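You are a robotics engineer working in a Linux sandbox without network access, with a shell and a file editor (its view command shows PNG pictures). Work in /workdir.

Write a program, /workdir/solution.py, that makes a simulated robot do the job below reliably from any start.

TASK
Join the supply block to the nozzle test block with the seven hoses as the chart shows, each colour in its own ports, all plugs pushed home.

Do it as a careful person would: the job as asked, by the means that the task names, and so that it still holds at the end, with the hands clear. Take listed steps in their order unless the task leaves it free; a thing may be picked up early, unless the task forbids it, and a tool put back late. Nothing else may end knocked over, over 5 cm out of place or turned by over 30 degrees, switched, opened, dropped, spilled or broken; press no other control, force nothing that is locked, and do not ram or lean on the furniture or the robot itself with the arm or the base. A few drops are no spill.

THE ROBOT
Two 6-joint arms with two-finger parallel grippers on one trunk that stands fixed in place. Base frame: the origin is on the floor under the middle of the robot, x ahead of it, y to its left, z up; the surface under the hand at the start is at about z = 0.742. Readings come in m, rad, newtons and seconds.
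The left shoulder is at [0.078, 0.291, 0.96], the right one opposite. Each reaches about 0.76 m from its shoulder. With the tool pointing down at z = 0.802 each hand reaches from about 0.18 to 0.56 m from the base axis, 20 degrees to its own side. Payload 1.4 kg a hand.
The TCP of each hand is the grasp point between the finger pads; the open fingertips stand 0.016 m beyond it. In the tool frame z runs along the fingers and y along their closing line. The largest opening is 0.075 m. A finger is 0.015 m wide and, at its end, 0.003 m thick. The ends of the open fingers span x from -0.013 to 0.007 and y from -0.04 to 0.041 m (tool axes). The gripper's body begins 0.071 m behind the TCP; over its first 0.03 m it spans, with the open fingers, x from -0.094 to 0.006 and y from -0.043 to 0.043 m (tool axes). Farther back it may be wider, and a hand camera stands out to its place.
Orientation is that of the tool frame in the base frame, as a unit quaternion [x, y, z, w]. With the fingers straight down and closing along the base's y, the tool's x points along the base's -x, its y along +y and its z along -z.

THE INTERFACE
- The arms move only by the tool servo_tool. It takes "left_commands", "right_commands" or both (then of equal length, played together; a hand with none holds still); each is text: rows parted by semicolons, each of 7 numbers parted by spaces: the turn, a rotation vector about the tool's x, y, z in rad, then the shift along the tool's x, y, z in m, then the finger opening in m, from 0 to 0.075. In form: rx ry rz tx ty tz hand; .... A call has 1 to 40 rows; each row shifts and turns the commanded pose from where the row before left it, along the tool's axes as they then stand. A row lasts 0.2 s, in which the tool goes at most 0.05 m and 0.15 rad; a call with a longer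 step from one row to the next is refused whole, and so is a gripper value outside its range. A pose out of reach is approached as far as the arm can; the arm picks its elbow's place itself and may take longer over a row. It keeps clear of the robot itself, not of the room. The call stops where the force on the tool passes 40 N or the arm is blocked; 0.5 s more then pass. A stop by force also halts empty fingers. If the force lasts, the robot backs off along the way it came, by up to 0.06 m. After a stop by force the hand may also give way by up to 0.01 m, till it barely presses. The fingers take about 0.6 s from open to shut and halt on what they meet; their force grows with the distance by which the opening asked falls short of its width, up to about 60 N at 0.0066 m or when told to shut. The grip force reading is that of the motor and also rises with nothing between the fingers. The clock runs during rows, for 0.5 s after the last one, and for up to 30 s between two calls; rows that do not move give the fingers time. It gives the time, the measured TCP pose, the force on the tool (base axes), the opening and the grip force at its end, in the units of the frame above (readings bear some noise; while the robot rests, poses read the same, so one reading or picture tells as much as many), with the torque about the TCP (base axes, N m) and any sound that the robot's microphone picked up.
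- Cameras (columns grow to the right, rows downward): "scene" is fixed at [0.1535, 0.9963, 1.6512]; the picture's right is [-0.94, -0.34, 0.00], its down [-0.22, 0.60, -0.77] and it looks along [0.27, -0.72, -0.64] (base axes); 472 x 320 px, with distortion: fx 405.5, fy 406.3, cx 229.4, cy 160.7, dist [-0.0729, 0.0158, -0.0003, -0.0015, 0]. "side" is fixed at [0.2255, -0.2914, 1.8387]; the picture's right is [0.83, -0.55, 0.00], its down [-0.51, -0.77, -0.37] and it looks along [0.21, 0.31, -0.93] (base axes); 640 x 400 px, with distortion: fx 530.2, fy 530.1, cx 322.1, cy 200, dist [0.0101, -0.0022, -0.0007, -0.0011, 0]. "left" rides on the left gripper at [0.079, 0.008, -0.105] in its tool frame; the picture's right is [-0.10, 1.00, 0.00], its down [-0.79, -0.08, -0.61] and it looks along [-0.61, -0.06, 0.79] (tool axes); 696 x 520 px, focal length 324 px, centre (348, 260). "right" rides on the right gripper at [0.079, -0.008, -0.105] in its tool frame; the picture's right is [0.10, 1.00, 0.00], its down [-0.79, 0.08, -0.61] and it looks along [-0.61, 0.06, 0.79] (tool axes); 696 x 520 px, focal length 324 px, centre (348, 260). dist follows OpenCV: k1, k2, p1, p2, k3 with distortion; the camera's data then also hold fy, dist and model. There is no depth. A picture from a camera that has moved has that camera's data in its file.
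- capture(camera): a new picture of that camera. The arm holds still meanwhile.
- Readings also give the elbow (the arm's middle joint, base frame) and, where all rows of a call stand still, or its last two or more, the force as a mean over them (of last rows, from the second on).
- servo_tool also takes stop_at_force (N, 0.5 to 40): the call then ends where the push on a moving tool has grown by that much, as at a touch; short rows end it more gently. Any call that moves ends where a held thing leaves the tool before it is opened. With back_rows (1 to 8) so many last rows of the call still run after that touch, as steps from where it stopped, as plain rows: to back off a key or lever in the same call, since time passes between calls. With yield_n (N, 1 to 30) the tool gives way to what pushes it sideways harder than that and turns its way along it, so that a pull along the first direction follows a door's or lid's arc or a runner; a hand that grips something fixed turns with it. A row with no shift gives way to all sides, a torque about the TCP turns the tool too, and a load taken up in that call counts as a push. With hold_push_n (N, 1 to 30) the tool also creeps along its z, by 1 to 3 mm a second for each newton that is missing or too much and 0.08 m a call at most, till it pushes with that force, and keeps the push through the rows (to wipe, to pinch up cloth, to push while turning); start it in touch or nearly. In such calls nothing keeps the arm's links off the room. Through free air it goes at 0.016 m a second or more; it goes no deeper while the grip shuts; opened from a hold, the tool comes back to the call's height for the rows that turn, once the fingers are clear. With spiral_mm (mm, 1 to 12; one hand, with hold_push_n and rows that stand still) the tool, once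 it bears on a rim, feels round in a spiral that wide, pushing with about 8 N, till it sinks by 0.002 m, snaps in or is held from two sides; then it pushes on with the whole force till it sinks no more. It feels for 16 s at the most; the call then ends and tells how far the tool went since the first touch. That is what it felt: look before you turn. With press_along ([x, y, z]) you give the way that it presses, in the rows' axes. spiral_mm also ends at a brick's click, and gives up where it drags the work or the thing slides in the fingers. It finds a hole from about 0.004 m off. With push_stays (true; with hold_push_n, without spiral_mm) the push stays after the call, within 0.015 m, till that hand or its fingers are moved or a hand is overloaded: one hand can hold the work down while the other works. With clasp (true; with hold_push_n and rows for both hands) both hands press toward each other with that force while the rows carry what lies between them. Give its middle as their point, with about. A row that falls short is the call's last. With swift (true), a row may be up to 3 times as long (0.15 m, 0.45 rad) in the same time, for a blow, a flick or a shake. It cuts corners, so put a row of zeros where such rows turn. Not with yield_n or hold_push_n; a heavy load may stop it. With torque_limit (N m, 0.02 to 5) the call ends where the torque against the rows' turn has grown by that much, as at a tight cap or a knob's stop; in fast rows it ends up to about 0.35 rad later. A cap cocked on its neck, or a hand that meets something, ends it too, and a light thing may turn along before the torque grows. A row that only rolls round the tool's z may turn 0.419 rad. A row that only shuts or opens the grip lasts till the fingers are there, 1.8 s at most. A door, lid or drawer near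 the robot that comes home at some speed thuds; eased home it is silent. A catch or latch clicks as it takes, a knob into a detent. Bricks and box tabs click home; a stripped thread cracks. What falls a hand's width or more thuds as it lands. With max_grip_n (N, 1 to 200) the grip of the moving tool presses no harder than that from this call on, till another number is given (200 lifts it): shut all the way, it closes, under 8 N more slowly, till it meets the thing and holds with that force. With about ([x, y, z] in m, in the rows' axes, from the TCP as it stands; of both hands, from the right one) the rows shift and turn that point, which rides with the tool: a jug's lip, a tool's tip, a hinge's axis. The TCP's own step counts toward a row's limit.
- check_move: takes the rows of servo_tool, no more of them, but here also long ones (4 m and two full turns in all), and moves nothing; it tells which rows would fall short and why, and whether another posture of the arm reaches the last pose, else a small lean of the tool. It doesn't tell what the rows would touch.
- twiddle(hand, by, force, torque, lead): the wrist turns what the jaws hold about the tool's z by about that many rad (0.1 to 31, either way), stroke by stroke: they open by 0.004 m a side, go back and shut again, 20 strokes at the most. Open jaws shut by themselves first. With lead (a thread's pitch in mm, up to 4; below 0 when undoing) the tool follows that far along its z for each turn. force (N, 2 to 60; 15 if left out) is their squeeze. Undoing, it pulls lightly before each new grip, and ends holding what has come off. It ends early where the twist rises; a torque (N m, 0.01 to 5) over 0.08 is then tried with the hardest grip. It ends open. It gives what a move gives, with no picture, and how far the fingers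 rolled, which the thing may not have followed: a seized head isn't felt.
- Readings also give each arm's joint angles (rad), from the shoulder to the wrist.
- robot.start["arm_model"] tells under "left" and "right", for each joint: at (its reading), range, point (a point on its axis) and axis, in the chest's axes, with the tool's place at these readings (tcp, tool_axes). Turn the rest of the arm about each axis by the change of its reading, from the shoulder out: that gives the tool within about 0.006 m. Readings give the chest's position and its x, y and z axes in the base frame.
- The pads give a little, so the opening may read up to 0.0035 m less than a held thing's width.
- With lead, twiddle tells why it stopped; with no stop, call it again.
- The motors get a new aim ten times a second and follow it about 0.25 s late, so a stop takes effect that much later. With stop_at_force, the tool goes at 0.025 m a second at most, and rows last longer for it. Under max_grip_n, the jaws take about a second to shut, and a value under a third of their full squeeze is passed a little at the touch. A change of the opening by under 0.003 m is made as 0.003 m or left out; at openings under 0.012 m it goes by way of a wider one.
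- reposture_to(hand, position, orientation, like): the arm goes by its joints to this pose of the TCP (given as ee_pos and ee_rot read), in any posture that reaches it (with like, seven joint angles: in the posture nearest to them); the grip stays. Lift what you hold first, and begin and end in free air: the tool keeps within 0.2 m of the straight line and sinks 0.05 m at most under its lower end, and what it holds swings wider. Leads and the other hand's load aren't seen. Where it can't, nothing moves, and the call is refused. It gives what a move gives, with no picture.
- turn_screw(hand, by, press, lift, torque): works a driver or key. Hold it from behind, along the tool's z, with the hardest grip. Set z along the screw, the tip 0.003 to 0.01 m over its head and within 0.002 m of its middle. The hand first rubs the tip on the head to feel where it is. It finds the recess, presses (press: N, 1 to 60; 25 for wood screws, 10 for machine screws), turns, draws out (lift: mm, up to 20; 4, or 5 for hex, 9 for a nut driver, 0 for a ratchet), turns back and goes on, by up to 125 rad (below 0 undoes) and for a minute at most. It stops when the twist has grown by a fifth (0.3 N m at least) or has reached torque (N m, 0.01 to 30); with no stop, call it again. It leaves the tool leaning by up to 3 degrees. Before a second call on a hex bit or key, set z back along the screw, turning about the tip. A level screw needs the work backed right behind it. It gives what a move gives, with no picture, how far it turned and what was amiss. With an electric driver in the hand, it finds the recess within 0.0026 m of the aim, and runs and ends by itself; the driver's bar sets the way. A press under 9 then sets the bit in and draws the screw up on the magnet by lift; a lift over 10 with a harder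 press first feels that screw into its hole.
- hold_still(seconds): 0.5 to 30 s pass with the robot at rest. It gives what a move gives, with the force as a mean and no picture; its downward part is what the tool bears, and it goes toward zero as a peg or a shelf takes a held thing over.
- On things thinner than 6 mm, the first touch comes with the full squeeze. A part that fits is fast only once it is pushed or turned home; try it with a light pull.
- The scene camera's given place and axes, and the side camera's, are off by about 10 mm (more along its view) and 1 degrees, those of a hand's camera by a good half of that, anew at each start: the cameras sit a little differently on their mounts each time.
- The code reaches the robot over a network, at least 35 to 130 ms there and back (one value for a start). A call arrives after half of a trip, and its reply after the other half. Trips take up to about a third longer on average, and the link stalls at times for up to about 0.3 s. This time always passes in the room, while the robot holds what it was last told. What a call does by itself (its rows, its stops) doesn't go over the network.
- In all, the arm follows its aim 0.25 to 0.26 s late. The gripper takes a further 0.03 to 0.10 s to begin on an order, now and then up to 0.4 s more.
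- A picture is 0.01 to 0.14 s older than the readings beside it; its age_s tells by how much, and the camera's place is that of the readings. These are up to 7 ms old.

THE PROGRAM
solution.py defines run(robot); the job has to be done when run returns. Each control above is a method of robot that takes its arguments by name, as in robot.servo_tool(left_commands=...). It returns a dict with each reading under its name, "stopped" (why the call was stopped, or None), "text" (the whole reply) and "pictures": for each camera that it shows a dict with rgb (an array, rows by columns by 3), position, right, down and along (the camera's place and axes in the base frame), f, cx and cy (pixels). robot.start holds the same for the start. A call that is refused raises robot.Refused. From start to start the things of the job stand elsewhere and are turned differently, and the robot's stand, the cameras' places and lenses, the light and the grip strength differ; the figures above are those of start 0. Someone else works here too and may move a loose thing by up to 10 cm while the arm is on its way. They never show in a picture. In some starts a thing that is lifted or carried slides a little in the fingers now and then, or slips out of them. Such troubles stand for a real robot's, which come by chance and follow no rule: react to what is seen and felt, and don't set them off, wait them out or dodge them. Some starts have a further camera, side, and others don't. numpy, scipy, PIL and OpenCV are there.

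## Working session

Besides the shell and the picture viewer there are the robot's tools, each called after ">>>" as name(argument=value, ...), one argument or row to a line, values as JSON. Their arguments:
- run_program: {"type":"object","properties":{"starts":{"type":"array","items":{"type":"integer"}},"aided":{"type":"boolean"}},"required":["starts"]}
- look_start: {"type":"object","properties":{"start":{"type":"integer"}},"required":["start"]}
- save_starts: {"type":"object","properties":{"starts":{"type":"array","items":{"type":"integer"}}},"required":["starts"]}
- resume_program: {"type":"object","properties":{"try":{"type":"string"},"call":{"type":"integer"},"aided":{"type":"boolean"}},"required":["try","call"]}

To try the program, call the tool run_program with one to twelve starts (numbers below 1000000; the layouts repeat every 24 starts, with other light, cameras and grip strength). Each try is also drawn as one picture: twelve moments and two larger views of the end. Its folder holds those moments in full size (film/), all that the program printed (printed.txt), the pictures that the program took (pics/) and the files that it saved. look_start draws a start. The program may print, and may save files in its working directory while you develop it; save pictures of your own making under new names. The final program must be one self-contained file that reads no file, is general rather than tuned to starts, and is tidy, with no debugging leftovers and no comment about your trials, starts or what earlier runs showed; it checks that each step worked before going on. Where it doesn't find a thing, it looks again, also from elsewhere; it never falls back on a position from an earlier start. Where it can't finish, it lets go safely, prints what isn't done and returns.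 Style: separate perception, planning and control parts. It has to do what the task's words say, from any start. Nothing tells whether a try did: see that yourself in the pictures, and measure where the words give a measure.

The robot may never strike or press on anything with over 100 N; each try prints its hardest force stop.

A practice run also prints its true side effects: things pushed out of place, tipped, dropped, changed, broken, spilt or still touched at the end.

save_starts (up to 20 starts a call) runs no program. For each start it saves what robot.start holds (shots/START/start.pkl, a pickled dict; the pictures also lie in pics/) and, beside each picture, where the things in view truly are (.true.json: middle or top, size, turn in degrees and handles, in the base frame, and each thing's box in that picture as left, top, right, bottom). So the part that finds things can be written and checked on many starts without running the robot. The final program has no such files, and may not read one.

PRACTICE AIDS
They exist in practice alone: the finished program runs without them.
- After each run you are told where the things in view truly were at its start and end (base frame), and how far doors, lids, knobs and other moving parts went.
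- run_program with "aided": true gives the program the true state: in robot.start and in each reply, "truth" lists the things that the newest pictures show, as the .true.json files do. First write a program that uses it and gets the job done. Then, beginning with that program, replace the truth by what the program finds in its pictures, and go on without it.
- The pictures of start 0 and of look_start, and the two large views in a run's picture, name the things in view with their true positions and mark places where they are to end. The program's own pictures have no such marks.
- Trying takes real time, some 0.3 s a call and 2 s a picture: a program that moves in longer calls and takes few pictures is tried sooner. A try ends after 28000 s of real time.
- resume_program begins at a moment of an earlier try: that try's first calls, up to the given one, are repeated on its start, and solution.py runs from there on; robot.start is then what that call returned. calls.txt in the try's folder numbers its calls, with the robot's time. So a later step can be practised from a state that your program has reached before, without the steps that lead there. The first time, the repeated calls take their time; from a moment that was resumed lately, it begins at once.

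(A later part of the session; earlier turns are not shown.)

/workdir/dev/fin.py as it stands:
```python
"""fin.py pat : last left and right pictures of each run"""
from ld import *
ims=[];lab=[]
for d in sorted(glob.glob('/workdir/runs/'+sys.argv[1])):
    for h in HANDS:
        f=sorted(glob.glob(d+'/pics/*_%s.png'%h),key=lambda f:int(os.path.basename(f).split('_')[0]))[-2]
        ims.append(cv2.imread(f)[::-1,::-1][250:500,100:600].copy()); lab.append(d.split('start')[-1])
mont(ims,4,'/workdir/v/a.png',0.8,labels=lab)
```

View /workdir/v/a.png

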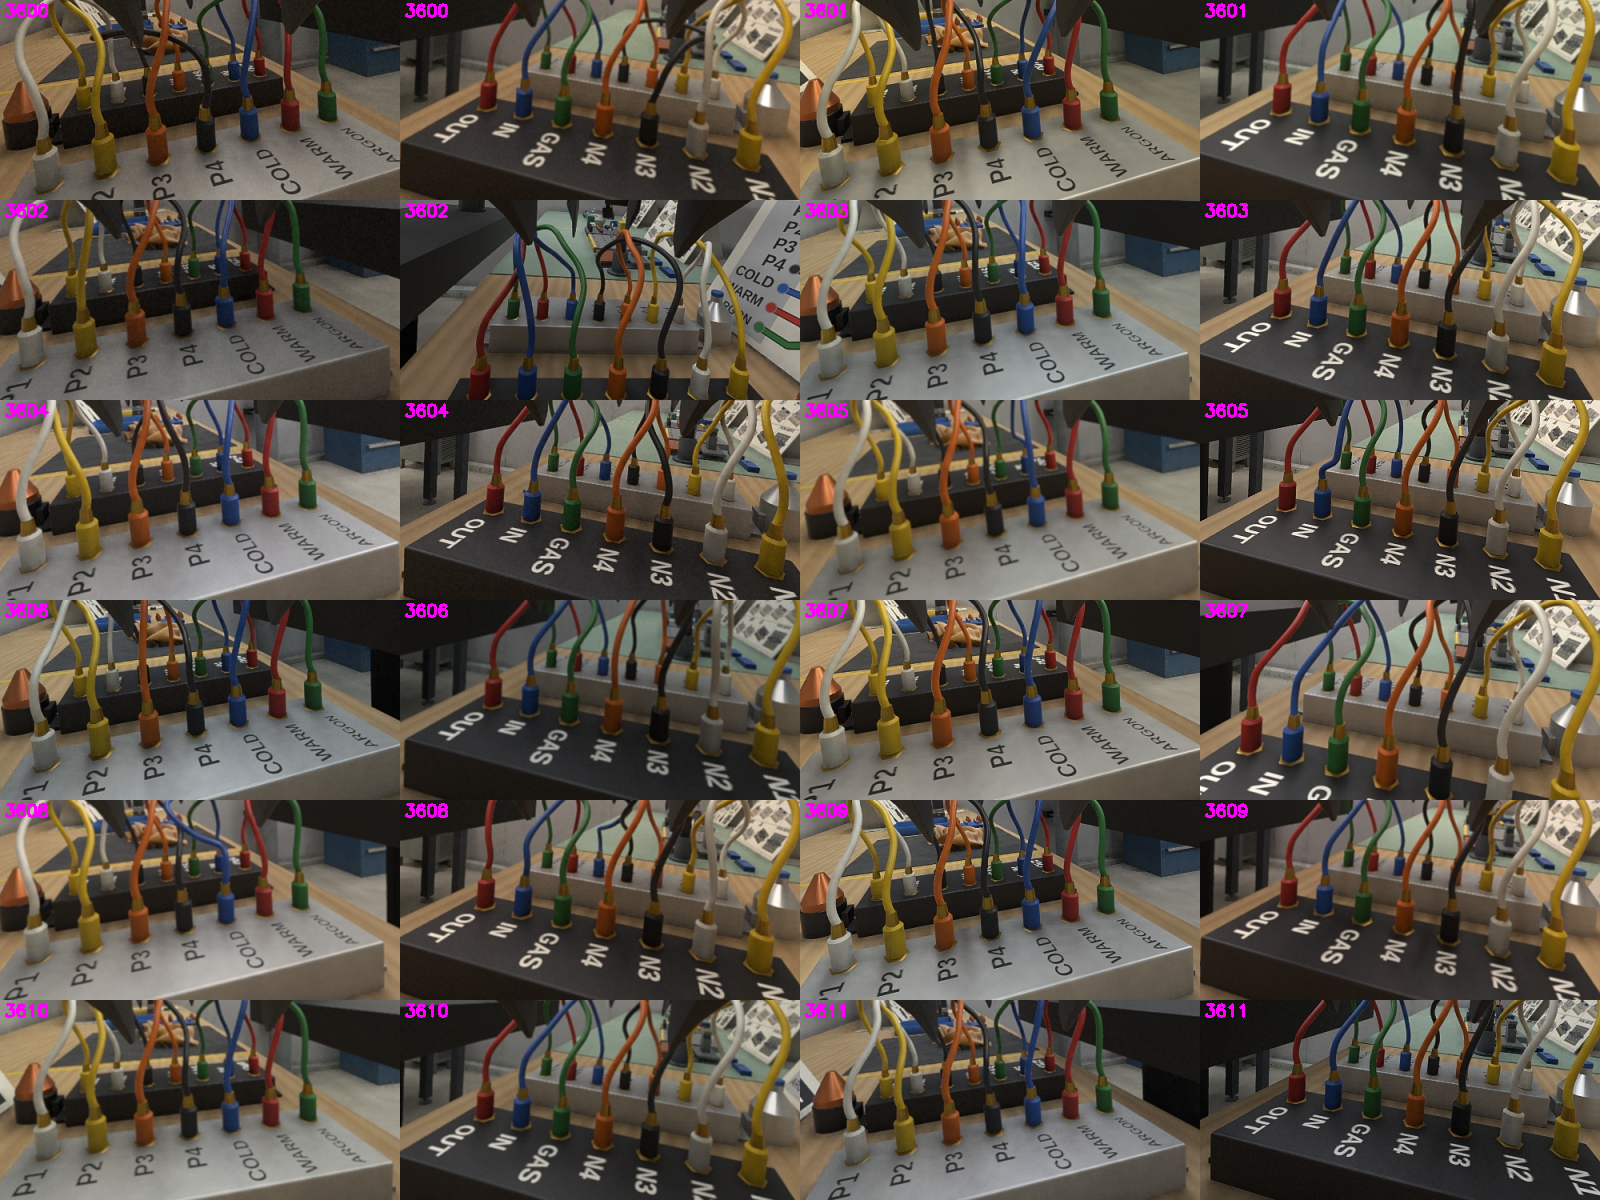

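>>> run_program(
  starts=[3612,3613,3614,3615,3616,3617,3618,3619,3620,3621,3622,3623],
)

```text
start 3612: the program ran to its end; ended at 823 s after 423 calls; force stops 0; side effects: none; picture: runs/053_start3612/film.png
truly, at the start (base frame, m): white hose middle [0.475, 0.226, 0.744]; white hose plug middle [0.327, 0.225, 0.747], turned 90.0 degrees; white hose plug middle [0.623, 0.226, 0.747], turned 90.0 degrees; yellow hose middle [0.463, 0.185, 0.744]; yellow hose plug middle [0.315, 0.192, 0.747], turned 87.0 degrees; yellow hose plug middle [0.612, 0.178, 0.747], turned 88.0 degrees; orange hose middle [0.582, 0.153, 0.744]; orange hose plug middle [0.435, 0.132, 0.747], turned 98.0 degrees; orange hose plug middle [0.728, 0.174, 0.747], turned 98.0 degrees; black hose middle [0.532, 0.089, 0.744]; black hose plug middle [0.384, 0.098, 0.747], turned 87.0 degrees; black hose plug middle [0.68, 0.081, 0.747], turned 87.0 degrees; blue hose middle [0.534, -0.204, 0.744]; blue hose plug middle [0.386, -0.222, 0.747], turned 99.0 degrees; blue hose plug middle [0.682, -0.188, 0.747], turned 97.0 degrees; red hose middle [0.439, -0.236, 0.744]
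truly, at the end (base frame, m): white hose middle [0.551, -0.057, 0.862]; white hose plug middle [0.568, 0.008, 0.787], turned 6.0 degrees; white hose plug middle [0.532, -0.117, 0.787], turned -3.0 degrees; yellow hose middle [0.555, -0.061, 0.861]; yellow hose plug middle [0.532, 0.007, 0.787], turned 5.0 degrees; yellow hose plug middle [0.568, -0.117, 0.787], turned -16.0 degrees; orange hose middle [0.476, -0.054, 0.863]; orange hose plug middle [0.496, 0.008, 0.787], turned -11.0 degrees; orange hose plug middle [0.46, -0.117, 0.787], turned -21.0 degrees; black hose middle [0.481, -0.056, 0.861]; black hose plug middle [0.46, 0.007, 0.787], turned 3.0 degrees; black hose plug middle [0.496, -0.117, 0.787], turned -26.0 degrees; blue hose middle [0.407, -0.054, 0.862]; blue hose plug middle [0.388, -0.117, 0.787], turned -175.0 degrees; blue hose plug middle [0.424, 0.007, 0.787], turned 173.0 degrees; red hose middle [0.371, -0.052, 0.862]
All seven hoses are connected.

start 3613: the program ran to its end; ended at 795 s after 415 calls; force stops 0; side effects: none; picture: runs/053_start3613/film.png
truly, at the start (base frame, m): white hose middle [0.411, 0.23, 0.744]; white hose plug middle [0.263, 0.225, 0.747], turned 92.0 degrees; white hose plug middle [0.559, 0.234, 0.747], turned 92.0 degrees; yellow hose middle [0.439, 0.186, 0.744]; yellow hose plug middle [0.29, 0.187, 0.747], turned 90.0 degrees; yellow hose plug middle [0.587, 0.186, 0.747], turned 90.0 degrees; orange hose middle [0.422, 0.152, 0.744]; orange hose plug middle [0.274, 0.154, 0.747], turned 89.0 degrees; orange hose plug middle [0.57, 0.149, 0.747], turned 89.0 degrees; black hose middle [0.463, 0.098, 0.744]; black hose plug middle [0.316, 0.08, 0.747], turned 97.0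 degrees; black hose plug middle [0.61, 0.116, 0.747], turned 97.0 degrees; blue hose middle [0.538, -0.257, 0.744]; blue hose plug middle [0.396, -0.301, 0.747], turned 111.0 degrees; blue hose plug middle [0.683, -0.23, 0.747], turned 97.0 degrees; red hose middle [0.4, -0.216, 0.744]
truly, at the end (base frame, m): white hose middle [0.501, -0.058, 0.862]; white hose plug middle [0.518, 0.007, 0.787], turned 1.0 degrees; white hose plug middle [0.482, -0.116, 0.787], turned -20.0 degrees; yellow hose middle [0.506, -0.065, 0.861]; yellow hose plug middle [0.482, 0.006, 0.787], turned 5.0 degrees; yellow hose plug middle [0.518, -0.117, 0.787], turned -17.0 degrees; orange hose middle [0.427, -0.057, 0.863]; orange hose plug middle [0.446, 0.007, 0.787], turned 1.0 degrees; orange hose plug middle [0.41, -0.117, 0.787], turned -9.0 degrees; black hose middle [0.43, -0.06, 0.861]; black hose plug middle [0.41, 0.007, 0.787], turned 23.0 degrees; black hose plug middle [0.446, -0.117, 0.787], turned -40.0 degrees; blue hose middle [0.357, -0.055, 0.862]; blue hose plug middle [0.338, -0.117, 0.787], turned 176.0 degrees; blue hose plug middle [0.374, 0.007, 0.787], turned 178.0 degrees; red hose middle [0.321, -0.053, 0.862]
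All seven hoses are connected.

start 3614: the program ran to its end; ended at 793 s after 431 calls; force stops 1, the hardest at 40 N; side effects: none; picture: runs/053_start3614/film.png
truly, at the start (base frame, m): white hose middle [0.499, 0.186, 0.75]; white hose plug middle [0.352, 0.205, 0.747], turned -97.0 degrees; white hose plug middle [0.645, 0.158, 0.747], turned -102.0 degrees; yellow hose middle [0.448, 0.181, 0.745]; yellow hose plug middle [0.3, 0.186, 0.747], turned 86.0 degrees; yellow hose plug middle [0.597, 0.18, 0.748], turned 91.0 degrees; orange hose middle [0.539, 0.188, 0.744]; orange hose plug middle [0.397, 0.145, 0.747], turned 106.0 degrees; orange hose plug middle [0.68, 0.235, 0.747], turned 109.0 degrees; black hose middle [0.478, 0.112, 0.744]; black hose plug middle [0.333, 0.083, 0.747], turned 101.0 degrees; black hose plug middle [0.623, 0.141, 0.747], turned 101.0 degrees; blue hose middle [0.483, -0.206, 0.744]; blue hose plug middle [0.335, -0.219, 0.747], turned 95.0 degrees; blue hose plug middle [0.631, -0.192, 0.747], turned 95.0 degrees; red hose middle [0.526, -0.282, 0.744]
truly, at the end (base frame, m): white hose middle [0.552, -0.058, 0.861]; white hose plug middle [0.568, 0.007, 0.787], turned 161.0 degrees; white hose plug middle [0.532, -0.117, 0.787], turned -150.0 degrees; yellow hose middle [0.556, -0.064, 0.86]; yellow hose plug middle [0.532, 0.007, 0.787], turned 11.0 degrees; yellow hose plug middle [0.568, -0.117, 0.787], turned -17.0 degrees; orange hose middle [0.477, -0.055, 0.863]; orange hose plug middle [0.496, 0.007, 0.787], turned 5.0 degrees; orange hose plug middle [0.46, -0.117, 0.787], turned -23.0 degrees; black hose middle [0.482, -0.057, 0.862]; black hose plug middle [0.46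, 0.008, 0.787], turned 19.0 degrees; black hose plug middle [0.496, -0.117, 0.787], turned -44.0 degrees; blue hose middle [0.408, -0.05, 0.862]; blue hose plug middle [0.388, -0.117, 0.787], turned 176.0 degrees; blue hose plug middle [0.424, 0.007, 0.787], turned 156.0 degrees; red hose middle [0.372, -0.055, 0.862]
All seven hoses are connected.

start 3615: the program ran to its end; ended at 732 s after 378 calls; force stops 1, the hardest at 40 N; side effects: none; picture: runs/053_start3615/film.png
truly, at the start (base frame, m): white hose middle [0.462, 0.285, 0.744]; white hose plug middle [0.314, 0.285, 0.747], turned 90.0 degrees; white hose plug middle [0.61, 0.285, 0.747], turned 90.0 degrees; yellow hose middle [0.45, 0.246, 0.744]; yellow hose plug middle [0.302, 0.243, 0.747], turned 91.0 degrees; yellow hose plug middle [0.598, 0.249, 0.747], turned 91.0 degrees; orange hose middle [0.455, 0.187, 0.744]; orange hose plug middle [0.307, 0.187, 0.747], turned 90.0 degrees; orange hose plug middle [0.603, 0.188, 0.747], turned 90.0 degrees; black hose middle [0.439, 0.152, 0.744]; black hose plug middle [0.29, 0.156, 0.747], turned 89.0 degrees; black hose plug middle [0.587, 0.149, 0.747], turned 89.0 degrees; blue hose middle [0.554, -0.184, 0.744]; blue hose plug middle [0.407, -0.16, 0.747], turned 81.0 degrees; blue hose plug middle [0.701, -0.204, 0.747], turned 84.0 degrees; red hose middle [0.487, -0.225, 0.744]
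truly, at the end (base frame, m): white hose middle [0.551, -0.009, 0.862]; white hose plug middle [0.568, 0.058, 0.787], turned 3.0 degrees; white hose plug middle [0.532, -0.067, 0.787], turned -25.0 degrees; yellow hose middle [0.554, -0.012, 0.861]; yellow hose plug middle [0.532, 0.057, 0.787], turned 2.0 degrees; yellow hose plug middle [0.568, -0.067, 0.787], turned -12.0 degrees; orange hose middle [0.479, -0.007, 0.863]; orange hose plug middle [0.496, 0.058, 0.787], turned 4.0 degrees; orange hose plug middle [0.46, -0.067, 0.787], turned -17.0 degrees; black hose middle [0.482, -0.013, 0.861]; black hose plug middle [0.46, 0.057, 0.787], turned -1.0 degrees; black hose plug middle [0.496, -0.067, 0.787], turned -12.0 degrees; blue hose middle [0.408, -0.003, 0.862]; blue hose plug middle [0.388, -0.067, 0.787], turned 166.0 degrees; blue hose plug middle [0.424, 0.057, 0.787], turned 166.0 degrees; red hose middle [0.371, 0.0, 0.862]
All seven hoses are connected.

start 3616: the program ran to its end; ended at 793 s after 400 calls; force stops 0; side effects: none; picture: runs/053_start3616/film.png
truly, at the start (base frame, m): white hose middle [0.506, 0.181, 0.744]; white hose plug middle [0.358, 0.18, 0.747], turned 90.0 degrees; white hose plug middle [0.655, 0.181, 0.747], turned 90.0 degrees; yellow hose middle [0.453, 0.147, 0.744]; yellow hose plug middle [0.305, 0.146, 0.747], turned 91.0 degrees; yellow hose plug middle [0.602, 0.149, 0.747], turned 91.0 degrees; orange hose middle [0.532, 0.111, 0.744]; orange hose plug middle [0.386, 0.085, 0.747], turned 100.0 degrees; orange hose plug middle [0.678, 0.136, 0.747], turned 100.0 degrees; black hose middle [0.503, 0.045, 0.744]; black hose plug middle [0.355, 0.048, 0.747], turned 89.0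 degrees; black hose plug middle [0.651, 0.042, 0.747], turned 89.0 degrees; blue hose middle [0.465, -0.264, 0.744]; blue hose plug middle [0.317, -0.257, 0.747], turned 87.0 degrees; blue hose plug middle [0.613, -0.271, 0.747], turned 87.0 degrees; red hose middle [0.444, -0.316, 0.744]
truly, at the end (base frame, m): white hose middle [0.55, -0.105, 0.862]; white hose plug middle [0.568, -0.042, 0.787], turned -4.0 degrees; white hose plug middle [0.532, -0.167, 0.787], turned -27.0 degrees; yellow hose middle [0.556, -0.111, 0.861]; yellow hose plug middle [0.533, -0.043, 0.787], turned 5.0 degrees; yellow hose plug middle [0.568, -0.167, 0.787], turned -5.0 degrees; orange hose middle [0.48, -0.109, 0.862]; orange hose plug middle [0.496, -0.043, 0.787], turned 12.0 degrees; orange hose plug middle [0.46, -0.167, 0.787], turned -25.0 degrees; black hose middle [0.484, -0.115, 0.861]; black hose plug middle [0.46, -0.044, 0.787], turned 9.0 degrees; black hose plug middle [0.496, -0.167, 0.787], turned -23.0 degrees; blue hose middle [0.409, -0.103, 0.862]; blue hose plug middle [0.388, -0.167, 0.787], turned 158.0 degrees; blue hose plug middle [0.424, -0.043, 0.787], turned 158.0 degrees; red hose middle [0.372, -0.104, 0.862]
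All seven hoses are connected.

start 3617: the program ran to its end; ended at 801 s after 400 calls; force stops 2, the hardest at 40 N; side effects: none; picture: runs/053_start3617/film.png
truly, at the start (base frame, m): white hose middle [0.412, 0.185, 0.744]; white hose plug middle [0.264, 0.185, 0.747], turned 90.0 degrees; white hose plug middle [0.56, 0.185, 0.747], turned 90.0 degrees; yellow hose middle [0.471, 0.147, 0.744]; yellow hose plug middle [0.323, 0.148, 0.747], turned 90.0 degrees; yellow hose plug middle [0.62, 0.145, 0.747], turned 90.0 degrees; orange hose middle [0.425, 0.091, 0.744]; orange hose plug middle [0.277, 0.089, 0.747], turned 91.0 degrees; orange hose plug middle [0.573, 0.093, 0.747], turned 91.0 degrees; black hose middle [0.393, 0.036, 0.744]; black hose plug middle [0.244, 0.023, 0.747], turned 92.0 degrees; black hose plug middle [0.54, 0.034, 0.747], turned 92.0 degrees; blue hose middle [0.43, -0.279, 0.744]; blue hose plug middle [0.282, -0.278, 0.747], turned 90.0 degrees; blue hose plug middle [0.578, -0.279, 0.747], turned 90.0 degrees; red hose middle [0.415, -0.311, 0.744]
truly, at the end (base frame, m): white hose middle [0.501, -0.108, 0.862]; white hose plug middle [0.518, -0.043, 0.787], turned 1.0 degrees; white hose plug middle [0.482, -0.167, 0.787], turned -18.0 degrees; yellow hose middle [0.504, -0.113, 0.861]; yellow hose plug middle [0.482, -0.043, 0.787], turned 0.0 degrees; yellow hose plug middle [0.518, -0.167, 0.787], turned -10.0 degrees; orange hose middle [0.426, -0.105, 0.863]; orange hose plug middle [0.446, -0.043, 0.787], turned -2.0 degrees; orange hose plug middle [0.41, -0.167, 0.787], turned -11.0 degrees; black hose middle [0.429, -0.11, 0.862]; black hose plug middle [0.446, -0.167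, 0.787], turned 6.0 degrees; black hose plug middle [0.41, -0.043, 0.787], turned -81.0 degrees; blue hose middle [0.358, -0.1, 0.862]; blue hose plug middle [0.338, -0.167, 0.787], turned 177.0 degrees; blue hose plug middle [0.374, -0.043, 0.787], turned 150.0 degrees; red hose middle [0.321, -0.103, 0.862]
All seven hoses are connected.

start 3618: the program ran to its end; ended at 750 s after 384 calls; force stops 0; side effects: none; picture: runs/053_start3618/film.png
truly, at the start (base frame, m): white hose middle [0.444, 0.224, 0.744]; white hose plug middle [0.296, 0.222, 0.747], turned 91.0 degrees; white hose plug middle [0.592, 0.226, 0.747], turned 91.0 degrees; yellow hose middle [0.476, 0.18, 0.744]; yellow hose plug middle [0.328, 0.183, 0.747], turned 89.0 degrees; yellow hose plug middle [0.624, 0.178, 0.747], turned 89.0 degrees; orange hose middle [0.49, 0.136, 0.744]; orange hose plug middle [0.342, 0.136, 0.747], turned 90.0 degrees; orange hose plug middle [0.639, 0.137, 0.747], turned 90.0 degrees; black hose middle [0.458, 0.091, 0.744]; black hose plug middle [0.31, 0.1, 0.747], turned 87.0 degrees; black hose plug middle [0.606, 0.083, 0.747], turned 87.0 degrees; blue hose middle [0.555, -0.225, 0.744]; blue hose plug middle [0.409, -0.199, 0.747], turned 80.0 degrees; blue hose plug middle [0.701, -0.251, 0.747], turned 80.0 degrees; red hose middle [0.436, -0.255, 0.744]
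truly, at the end (base frame, m): white hose middle [0.55, -0.058, 0.862]; white hose plug middle [0.568, 0.007, 0.787], turned 4.0 degrees; white hose plug middle [0.532, -0.116, 0.787], turned -24.0 degrees; yellow hose middle [0.556, -0.064, 0.861]; yellow hose plug middle [0.532, 0.006, 0.788], turned 2.0 degrees; yellow hose plug middle [0.568, -0.116, 0.787], turned -15.0 degrees; orange hose middle [0.478, -0.058, 0.862]; orange hose plug middle [0.496, 0.007, 0.787], turned 6.0 degrees; orange hose plug middle [0.46, -0.117, 0.787], turned -20.0 degrees; black hose middle [0.483, -0.061, 0.862]; black hose plug middle [0.46, 0.006, 0.787], turned -17.0 degrees; black hose plug middle [0.496, -0.117, 0.787], turned 16.0 degrees; blue hose middle [0.409, -0.054, 0.862]; blue hose plug middle [0.388, -0.117, 0.787], turned 152.0 degrees; blue hose plug middle [0.424, 0.007, 0.787], turned 161.0 degrees; red hose middle [0.371, -0.05, 0.862]
All seven hoses are connected.

start 3619: the program ran to its end; ended at 826 s after 415 calls; force stops 0; side effects: none; picture: runs/053_start3619/film.png
truly, at the start (base frame, m): white hose middle [0.47, 0.267, 0.744]; white hose plug middle [0.321, 0.267, 0.747], turned 90.0 degrees; white hose plug middle [0.618, 0.266, 0.747], turned 90.0 degrees; yellow hose middle [0.408, 0.23, 0.744]; yellow hose plug middle [0.259, 0.229, 0.747], turned 90.0 degrees; yellow hose plug middle [0.556, 0.23, 0.747], turned 90.0 degrees; orange hose middle [0.495, 0.185, 0.744]; orange hose plug middle [0.347, 0.181, 0.747], turned 91.0 degrees; orange hose plug middle [0.643, 0.188, 0.747], turned 91.0 degrees; black hose middle [0.409, 0.135, 0.744]; black hose plug middle [0.26, 0.128, 0.747], turned 90.0 degrees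; black hose plug middle [0.557, 0.128, 0.747], turned 90.0 degrees; blue hose middle [0.461, -0.156, 0.744]; blue hose plug middle [0.314, -0.175, 0.747], turned 97.0 degrees; blue hose plug middle [0.608, -0.136, 0.747], turned 98.0 degrees; red hose middle [0.437, -0.209, 0.744]
truly, at the end (base frame, m): white hose middle [0.5, -0.009, 0.862]; white hose plug middle [0.518, 0.057, 0.787], turned 10.0 degrees; white hose plug middle [0.482, -0.066, 0.787], turned -24.0 degrees; yellow hose middle [0.506, -0.014, 0.861]; yellow hose plug middle [0.482, 0.057, 0.787], turned 7.0 degrees; yellow hose plug middle [0.518, -0.067, 0.787], turned -14.0 degrees; orange hose middle [0.428, -0.009, 0.862]; orange hose plug middle [0.446, 0.058, 0.787], turned 13.0 degrees; orange hose plug middle [0.41, -0.067, 0.787], turned -24.0 degrees; black hose middle [0.437, -0.015, 0.859]; black hose plug middle [0.446, -0.067, 0.787], turned 88.0 degrees; black hose plug middle [0.41, 0.056, 0.788], turned 22.0 degrees; blue hose middle [0.358, -0.002, 0.862]; blue hose plug middle [0.338, -0.067, 0.787], turned 169.0 degrees; blue hose plug middle [0.374, 0.057, 0.787], turned 164.0 degrees; red hose middle [0.32, 0.0, 0.862]
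All seven hoses are connected.

start 3620: the program ran to its end; ended at 791 s after 423 calls; force stops 1, the hardest at 40 N; side effects: none; picture: runs/053_start3620/film.png
truly, at the start (base frame, m): white hose middle [0.46, 0.227, 0.744]; white hose plug middle [0.312, 0.223, 0.747], turned 91.0 degrees; white hose plug middle [0.608, 0.231, 0.747], turned 91.0 degrees; yellow hose middle [0.455, 0.186, 0.744]; yellow hose plug middle [0.307, 0.191, 0.747], turned 88.0 degrees; yellow hose plug middle [0.603, 0.181, 0.747], turned 88.0 degrees; orange hose middle [0.499, 0.142, 0.744]; orange hose plug middle [0.351, 0.146, 0.747], turned 88.0 degrees; orange hose plug middle [0.647, 0.137, 0.747], turned 88.0 degrees; black hose middle [0.532, 0.107, 0.744]; black hose plug middle [0.384, 0.113, 0.747], turned 87.0 degrees; black hose plug middle [0.68, 0.1, 0.747], turned 87.0 degrees; blue hose middle [0.543, -0.216, 0.744]; blue hose plug middle [0.395, -0.217, 0.747], turned 91.0 degrees; blue hose plug middle [0.691, -0.214, 0.747], turned 91.0 degrees; red hose middle [0.54, -0.299, 0.744]
truly, at the end (base frame, m): white hose middle [0.551, -0.059, 0.862]; white hose plug middle [0.568, 0.008, 0.787], turned 3.0 degrees; white hose plug middle [0.532, -0.117, 0.787], turned -24.0 degrees; yellow hose middle [0.556, -0.064, 0.861]; yellow hose plug middle [0.532, 0.006, 0.787], turned 2.0 degrees; yellow hose plug middle [0.568, -0.117, 0.787], turned -12.0 degrees; orange hose middle [0.478, -0.055, 0.863]; orange hose plug middle [0.496, 0.007, 0.787], turned -14.0 degrees; orange hose plug middle [0.46, -0.117, 0.787], turned 10.0 degrees; black hose middle [0.48, -0.056, 0.861]; black hose plug middle [0.46, 0.007, 0.787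], turned -3.0 degrees; black hose plug middle [0.496, -0.117, 0.787], turned -24.0 degrees; blue hose middle [0.409, -0.055, 0.862]; blue hose plug middle [0.388, -0.117, 0.787], turned 167.0 degrees; blue hose plug middle [0.424, 0.008, 0.787], turned 176.0 degrees; red hose middle [0.371, -0.055, 0.862]
All seven hoses are connected.

start 3621: the program ran to its end; ended at 811 s after 411 calls; force stops 2, the hardest at 40 N; side effects: none; picture: runs/053_start3621/film.png
truly, at the start (base frame, m): white hose middle [0.462, 0.335, 0.744]; white hose plug middle [0.314, 0.335, 0.747], turned 90.0 degrees; white hose plug middle [0.61, 0.335, 0.747], turned 90.0 degrees; yellow hose middle [0.468, 0.288, 0.744]; yellow hose plug middle [0.319, 0.289, 0.747], turned 89.0 degrees; yellow hose plug middle [0.616, 0.286, 0.747], turned 89.0 degrees; orange hose middle [0.476, 0.247, 0.744]; orange hose plug middle [0.328, 0.256, 0.747], turned 87.0 degrees; orange hose plug middle [0.624, 0.239, 0.747], turned 87.0 degrees; black hose middle [0.454, 0.196, 0.744]; black hose plug middle [0.306, 0.179, 0.747], turned 100.0 degrees; black hose plug middle [0.602, 0.205, 0.747], turned 93.0 degrees; blue hose middle [0.467, -0.113, 0.744]; blue hose plug middle [0.319, -0.106, 0.747], turned 87.0 degrees; blue hose plug middle [0.615, -0.121, 0.747], turned 87.0 degrees; red hose middle [0.445, -0.152, 0.744]
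truly, at the end (base frame, m): white hose middle [0.549, 0.041, 0.862]; white hose plug middle [0.568, 0.107, 0.787], turned 10.0 degrees; white hose plug middle [0.532, -0.017, 0.787], turned -20.0 degrees; yellow hose middle [0.556, 0.035, 0.86]; yellow hose plug middle [0.532, 0.106, 0.787], turned 6.0 degrees; yellow hose plug middle [0.568, -0.017, 0.787], turned -9.0 degrees; orange hose middle [0.476, 0.043, 0.862]; orange hose plug middle [0.496, 0.107, 0.787], turned 10.0 degrees; orange hose plug middle [0.46, -0.017, 0.787], turned -21.0 degrees; black hose middle [0.481, 0.041, 0.861]; black hose plug middle [0.46, 0.107, 0.787], turned 21.0 degrees; black hose plug middle [0.496, -0.017, 0.787], turned -38.0 degrees; blue hose middle [0.408, 0.047, 0.862]; blue hose plug middle [0.388, -0.017, 0.787], turned 156.0 degrees; blue hose plug middle [0.424, 0.107, 0.787], turned 160.0 degrees; red hose middle [0.371, 0.049, 0.862]
All seven hoses are connected.

start 3622: the program ran to its end; ended at 824 s after 424 calls; force stops 0; side effects: none; picture: runs/053_start3622/film.png
truly, at the start (base frame, m): white hose middle [0.402, 0.18, 0.744]; white hose plug middle [0.254, 0.178, 0.747], turned 91.0 degrees; white hose plug middle [0.55, 0.181, 0.747], turned 91.0 degrees; yellow hose middle [0.396, 0.133, 0.744]; yellow hose plug middle [0.248, 0.137, 0.747], turned 88.0 degrees; yellow hose plug middle [0.544, 0.128, 0.747], turned 88.0 degrees; orange hose middle [0.386, 0.098, 0.744]; orange hose plug middle [0.238, 0.099, 0.747], turned 90.0 degrees; orange hose plug middle [0.535, 0.097, 0.747], turned 90.0 degrees; black hose middle [0.458, 0.044, 0.744]; black hose plug middle [0.31, 0.035, 0.747], turned 93.0 degrees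; black hose plug middle [0.606, 0.052, 0.747], turned 93.0 degrees; blue hose middle [0.487, -0.279, 0.744]; blue hose plug middle [0.347, -0.329, 0.747], turned 115.0 degrees; blue hose plug middle [0.631, -0.252, 0.747], turned 96.0 degrees; red hose middle [0.397, -0.264, 0.75]
truly, at the end (base frame, m): white hose middle [0.5, -0.107, 0.862]; white hose plug middle [0.518, -0.043, 0.787], turned 1.0 degrees; white hose plug middle [0.482, -0.167, 0.787], turned -9.0 degrees; yellow hose middle [0.503, -0.111, 0.862]; yellow hose plug middle [0.482, -0.043, 0.787], turned 6.0 degrees; yellow hose plug middle [0.518, -0.167, 0.787], turned -9.0 degrees; orange hose middle [0.429, -0.109, 0.862]; orange hose plug middle [0.446, -0.043, 0.787], turned 9.0 degrees; orange hose plug middle [0.41, -0.167, 0.787], turned -23.0 degrees; black hose middle [0.434, -0.113, 0.861]; black hose plug middle [0.411, -0.043, 0.787], turned 11.0 degrees; black hose plug middle [0.446, -0.167, 0.787], turned -21.0 degrees; blue hose middle [0.358, -0.102, 0.862]; blue hose plug middle [0.338, -0.167, 0.787], turned 167.0 degrees; blue hose plug middle [0.374, -0.043, 0.787], turned 157.0 degrees; red hose middle [0.32, -0.103, 0.863]
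Setback: stopped in row 4 (left hand): the held thing left the tool; the commanded pose is now the measured one.
Setback: stopped in row 4 (left hand): the held thing left the tool; the commanded pose is now the measured one.
All seven hoses are connected.

start 3623: the program ran to its end; ended at 728 s after 376 calls; force stops 1, the hardest at 40 N; side effects: none; picture: runs/053_start3623/film.png
truly, at the start (base frame, m): white hose middle [0.479, 0.26, 0.744]; white hose plug middle [0.331, 0.268, 0.747], turned 87.0 degrees; white hose plug middle [0.627, 0.252, 0.747], turned 87.0 degrees; yellow hose middle [0.398, 0.271, 0.753]; yellow hose plug middle [0.251, 0.283, 0.747], turned 85.0 degrees; yellow hose plug middle [0.546, 0.257, 0.747], turned 85.0 degrees; orange hose middle [0.42, 0.19, 0.745]; orange hose plug middle [0.271, 0.193, 0.747], turned 88.0 degrees; orange hose plug middle [0.568, 0.19, 0.748], turned 91.0 degrees; black hose middle [0.504, 0.179, 0.744]; black hose plug middle [0.357, 0.154, 0.747], turned 100.0 degrees; black hose plug middle [0.65, 0.205, 0.747], turned 100.0 degrees; blue hose middle [0.485, -0.162, 0.744]; blue hose plug middle [0.338, -0.182, 0.747], turned 98.0 degrees; blue hose plug middle [0.632, -0.143, 0.747], turned 98.0 degrees; red hose middle [0.409, -0.204, 0.744]
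truly, at the end (base frame, m): white hose middle [0.501, -0.008, 0.862]; white hose plug middle [0.518, 0.057, 0.787], turned 3.0 degrees; white hose plug middle [0.482, -0.066, 0.787], turned -21.0 degrees; yellow hose middle [0.505, -0.009, 0.863]; yellow hose plug middle [0.482, 0.056, 0.787], turned -19.0 degrees; yellow hose plug middle [0.518, -0.067, 0.787], turned 22.0 degrees; orange hose middle [0.428, -0.007, 0.862]; orange hose plug middle [0.446, 0.058, 0.787], turned 2.0 degrees; orange hose plug middle [0.41, -0.067, 0.787], turned -13.0 degrees; black hose middle [0.433, -0.011, 0.861]; black hose plug middle [0.41, 0.057, 0.787], turned 4.0 degrees; black hose plug middle [0.446, -0.067, 0.787], turned -21.0 degrees; blue hose middle [0.358, -0.002, 0.863]; blue hose plug middle [0.338, -0.067, 0.787], turned 154.0 degrees; blue hose plug middle [0.374, 0.057, 0.787], turned 163.0 degrees; red hose middle [0.324, -0.007, 0.861]
All seven hoses are connected.
```

```bash
cd /workdir/dev; export OMP_NUM_THREADS=1; python3 fin.py '053*' | head; cd ..; for d in runs/052* runs/053*; do echo "$d: $(cat $d/printed.txt | cut -c1-90 | tr '\n' '|' | cut -c1-300)"; done | head -30
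```

```text
runs/052_start3600: All seven hoses are connected.|
runs/052_start3601: All seven hoses are connected.|
runs/052_start3602: All seven hoses are connected.|
runs/052_start3603: All seven hoses are connected.|
runs/052_start3604: All seven hoses are connected.|
runs/052_start3605: All seven hoses are connected.|
runs/052_start3606: Setback: stopped in row 4 (left hand): the held thing left the tool; the commanded pose is|All seven hoses are connected.|
runs/052_start3607: All seven hoses are connected.|
runs/052_start3608: All seven hoses are connected.|
runs/052_start3609: All seven hoses are connected.|
runs/052_start3610: All seven hoses are connected.|
runs/052_start3611: All seven hoses are connected.|
runs/053_start3612: All seven hoses are connected.|
runs/053_start3613: All seven hoses are connected.|
runs/053_start3614: All seven hoses are connected.|
runs/053_start3615: All seven hoses are connected.|
runs/053_start3616: All seven hoses are connected.|
runs/053_start3617: All seven hoses are connected.|
runs/053_start3618: All seven hoses are connected.|
runs/053_start3619: All seven hoses are connected.|
runs/053_start3620: All seven hoses are connected.|
runs/053_start3621: All seven hoses are connected.|
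runs/053_start3622: Setback: stopped in row 4 (left hand): the held thing left the tool; the commanded pose is|Setback: stopped in row 4 (left hand): the held thing left the tool; the commanded pose is|All seven hoses are connected.|
runs/053_start3623: All seven hoses are connected.|
```

View /workdir/v/a.png

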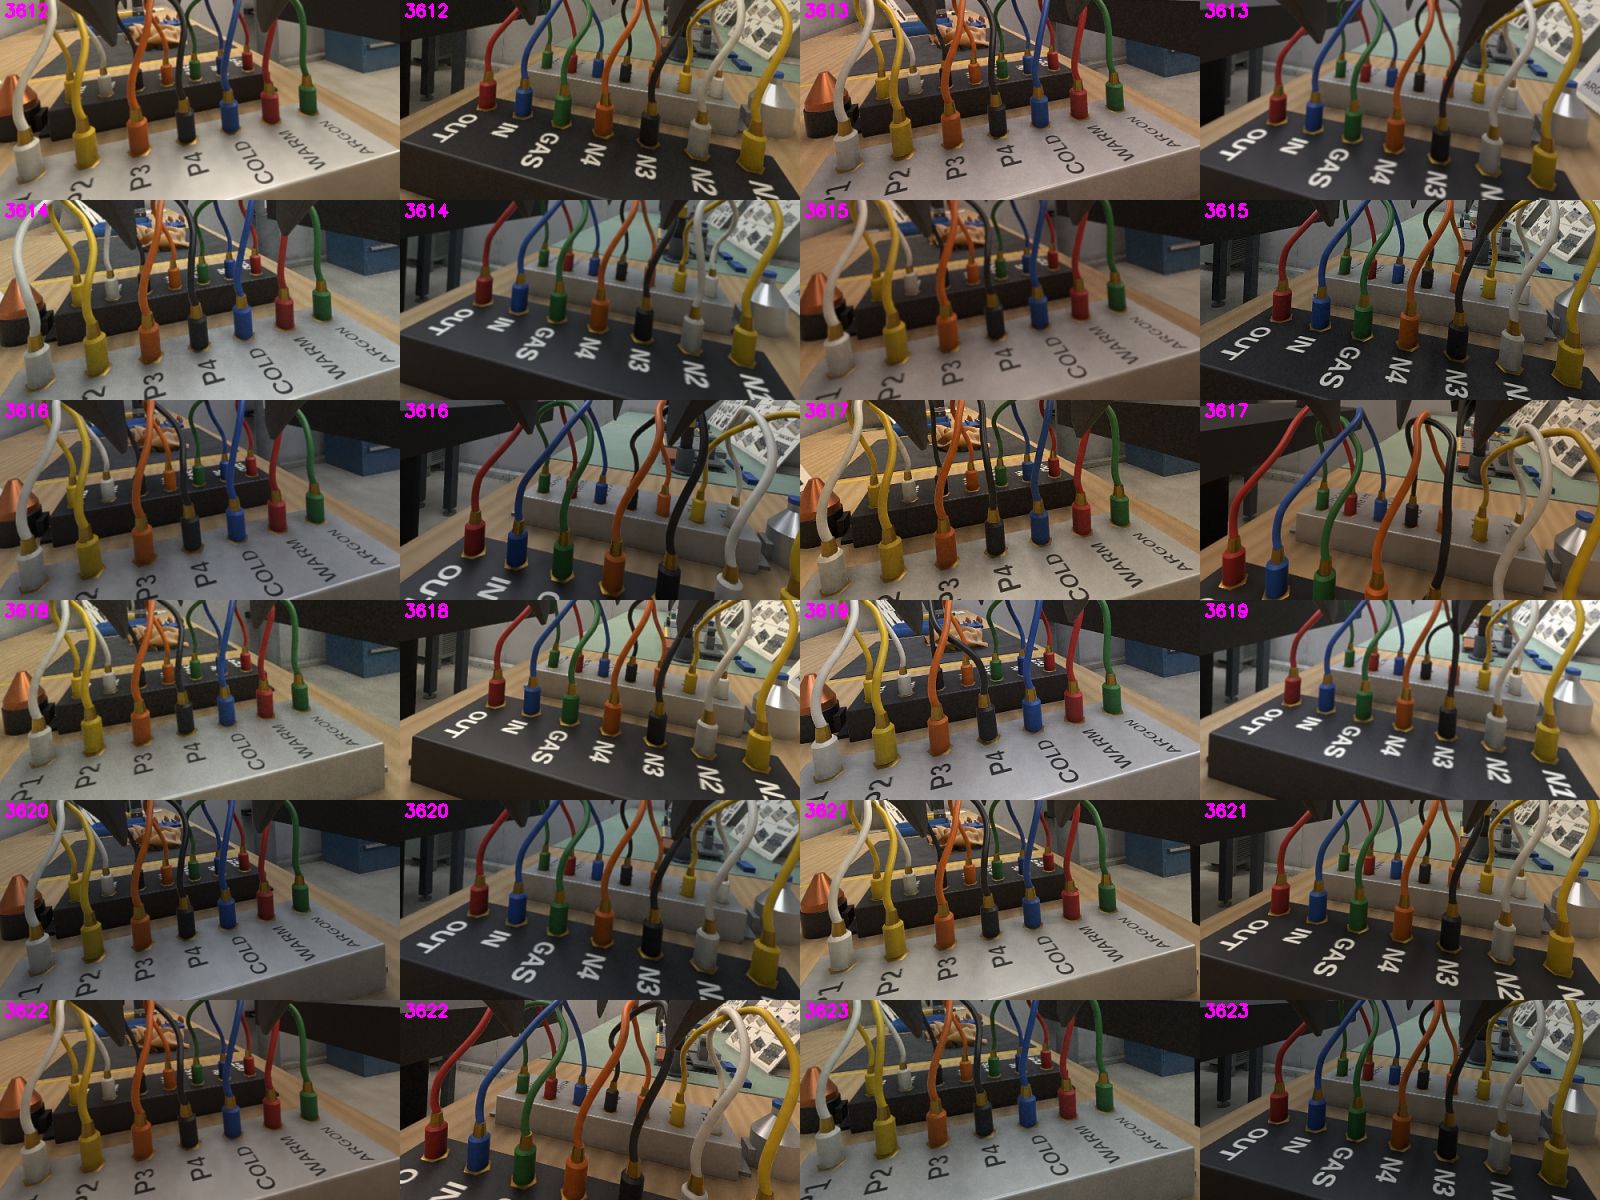

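View /workdir/runs/053_start3622/film.png

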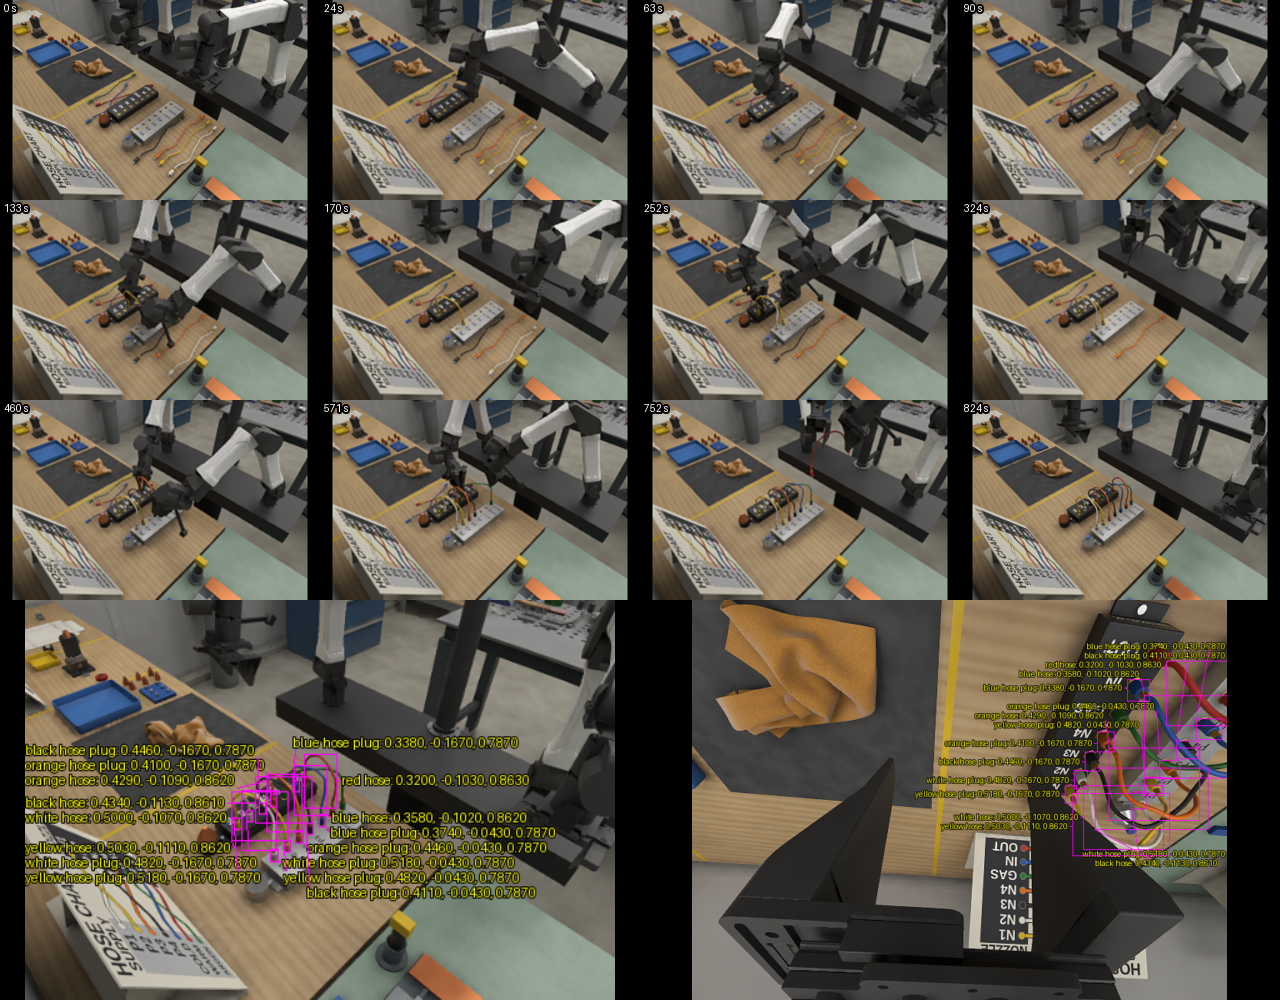

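```bash
cd /workdir; for d in runs/053_start3622 runs/052_start3606; do echo $d; grep -n -i "left the tool" $d/calls.txt | cut -c1-260 | head; done; head -3 runs/053_start3622/calls.txt | cut -c1-250; echo; grep -n -E "open\(|imread|imwrite|pickle|truth|np\.load|np\.save|# dev|TMAX|start [0-9]|debug|TODO" solution.py | head; grep -n "^import\|^from" solution.py; grep -n "print(" solution.py | cut -c1-160; md5sum solution.py; python3 -m pyflakes solution.py 2>&1 | head -5; for d in runs/052* runs/053*; do grep -i "force" $d/calls.txt | grep -i "stopped\|passed" | grep -i "40" | cut -c1-200 | head -3; done | head -30
```

```text
runs/053_start3622
runs/052_start3606
1 2.5 s servo_tool
2 3.5 s hold_still
3 7.3 s servo_tool

7:import re
8:from contextlib import suppress
9:from dataclasses import dataclass, field
10:from functools import cached_property
11:from itertools import combinations, compress, product
13:import cv2
14:import numpy as np
15:from scipy.optimize import least_squares
16:from scipy.spatial import cKDTree
17:from scipy.spatial.transform import Rotation
1743:                print(f"Setback: {setback}.")
1787:        print(f"Not done: the {colour} hose is not known to be home in port {CHART[colour][hand]}.")
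1789:        print("All seven hoses are connected.")
7c8475082ec640aea21a028b316bc58f  solution.py
python3.13: No module named pyflakes
```

```bash
cd /workdir; sed -n 1690,1789p solution.py | cut -c1-170; cat dev/cv.py | head -20; ls runs/053_start3622/pics | grep png | awk -F_ '{print $1"_"$2}' | sed 's/.png//' | sort -n | tr '\n' ' ' | cut -c1-3000
```

```text
        ends = self.open_ends(colour)
        if not ends:
            return
        if len(ends) == 1 and not self.well_held(ends[0]):
            hand = ends[0]
            self.travel({hand: shifted(self.pose(hand), 0.01 * UP) if hand in self.grips else self.REST[hand]})
            self.unplug(OTHER[hand], colour)
        if not self.grips:
            self.pick_up(colour)
        for _ in range(4):
            # An empty hand goes first, then the one that has held its plug longer.
            hands = [hand for hand in self.open_ends(colour) if hand not in self.grips] + list(self.grips)
            lacking = [hand for hand in hands if not self.well_held(hand)]
            if lacking:
                self.take_hanging(lacking[0], colour)
        for hand in self.open_ends(colour):
            self.plug_in(hand, colour)

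    def recover(self):
        """After a setback: lets go of all but a firmly held plug, and brings the hands into free air."""
        for hand in HANDS:
            if not self.holds_plug(hand):
                self.grips.pop(hand, None)
            with suppress(Setback):
                if hand not in self.grips and not self.arms.opening[hand]:
                    self.arms.grip(hand, 0.03)
                low = forward(hand, self.arms.joints(hand))[2, 3] < 0.95
                self.draw_back(hand, low * np.array([0.0, 0.01 * SIDE[hand], 0.03]))

    def put_down(self, colour):
        """Lays a held hose beside the blocks; with one end plugged in, lays the other by its port."""
        if len(self.grips) == 2:
            self.leave_hanging(OTHER[self.tried[colour][-1].hand])
        for hand in list(self.grips):
            if len(self.open_ends(colour)) == 2:
                plug = self.planner.resting_place(hand)
                self.travel({**self.REST, hand: self.planner.hoist(hand, plug)}, pace=0.4)
                self.travel({hand: frame(attitude(0.0, 10.0), plug.centre - 0.14 * plug.axis + 0.22 * UP)}, pace=0.3)
                self.travel({hand: frame(attitude(0.0, 0.0), plug.centre + 0.03 * UP)}, pace=0.3)
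            else:
                beside = self.calibration.port(hand, colour) + [0.0, 0.025 * SIDE[hand], 0.03]
                self.travel({hand: frame(attitude(-87.0 * SIDE[hand], GRIP_ANGLE), beside)}, pace=0.3)
            del self.grips[hand]
            self.arms.grip(hand, 0.04)
            self.draw_back(hand, np.array([0.0, 0.03 * SIDE[hand], 0.06]))

    def persist(self, tries, step, *arguments):
        """Tries a step till it works, and recovers after each setback. Tells whether it worked."""
        for _ in range(tries):
            try:
                step(*arguments)
                return True
            except Setback as setback:
                print(f"Setback: {setback}.")
                self.recover()
        return False

    def attend(self, colour):
        """Connects a hose; one that resists is laid down and taken up afresh."""
        for _ in range(2):
            if self.arms.time < self.PATIENCE and not self.persist(4, self.connect, colour):
                self.persist(2, self.put_down, colour)
                self.grips.clear()
                self.recover()

    def inspect(self):
        """Looks at each block from two sides, and notes the plugs that are not seen home."""
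        middles = {hand: self.calibration.ports[7 * HANDS.index(hand) + 3] + 0.02 * UP for hand in HANDS}
        views = [self.look_from({hand: self.planner.overlook(hand, middles[hand], heading, 48, 0.22) for hand in HANDS})
                 for heading in (-100, -70)]
        self.doubted = set()
        for hand, pictures in zip(HANDS, zip(*views)):
            ports = {colour: self.calibration.port(hand, colour)
                     for colour in CHART if hand not in self.open_ends(colour)}
            if ports:
                self.doubted.update(product([hand], plugs_amiss(pictures, ports)))

    def undone(self):
        """The hose ends, as hand and colour, that are not known to be home."""
        return sorted(self.doubted | {(hand, colour) for colour in CHART for hand in self.open_ends(colour)})

    def work(self):
        if not self.persist(3, self.survey):
            return
        self.persist(2, self.choose_order)
        for _ in range(3):
            for colour in self.order:
                self.attend(colour)
            if self.persist(2, self.inspect) and not self.undone():
                break
        self.persist(3, self.travel, self.REST)


def run(robot):
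    job = Job(robot)
    job.work()
    for hand, colour in job.undone():
        print(f"Not done: the {colour} hose is not known to be home in port {CHART[colour][hand]}.")
    if not job.undone():
        print("All seven hoses are connected.")
"""cv.py run cols scale call... : the pictures of these capture calls (or of the next capture)"""
from ld import *
d='/workdir/runs/'+sys.argv[1]; ims=[];lab=[]
C=[l.split() for l in open(d+'/calls.txt') if l[0].isdigit()]; s=''.join(c[3][0] for c in C)
fs=sorted(glob.glob(d+'/pics/*.png'),key=lambda f:int(os.path.basename(f).split('_')[0]))[-s.count('c'):]
for n in sys.argv[4:]:
    k=s.index('c',int(n)-1); f=fs[s[:k].count('c')]; ims.append(cv2.imread(f)[::-1,::-1].copy()); lab.append(C[k][0]+' '+f.split('_')[-1][0])
mont(ims,int(sys.argv[2]),'/workdir/v/c.png',float(sys.argv[3]),labels=lab)
000_left 000_right 000_scene 000_side 006_left 009_left 013_left 016_left 020_left 024_left 027_left 031_left 037_right 041_right 044_right 048_right 051_right 055_right 059_right 062_right 069_left 073_left 076_left 081_left 088_right 089_left 092_right 095_right 099_left 100_right 104_left 105_right 114_right 115_left 118_right 119_left 128_left 131_left 135_left 141_right 142_left 145_right 148_right 151_left 152_right 156_left 157_right 165_right 166_left 169_right 170_left 178_left 182_left 184_left 189_left 196_left 199_left 203_left 209_right 210_left 212_right 215_right 219_left 220_right 223_left 224_right 232_right 233_left 236_right 237_left 245_left 247_left 251_left 259_left 261_left 265_left 271_right 272_left 274_right 277_right 281_left 282_right 285_left 286_right 294_right 295_left 298_right 299_left 306_right 309_right 313_right 318_left 319_right 321_left 325_left 328_left 329_right 332_left 333_right 341_right 342_left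 345_right 346_left 353_right 356_right 360_right 365_left 366_right 368_left 371_left 375_left 376_right 379_left 380_right 387_right 388_left 391_right 392_left 400_right 403_right 406_right 409_right 412_right 416_right 421_left 422_right 424_left 427_left 434_right 435_left 437_right 440_right 443_left 444_right 447_left 448_right 456_right 457_left 460_right 461_left 468_left 469_right 472_left 473_right 
```

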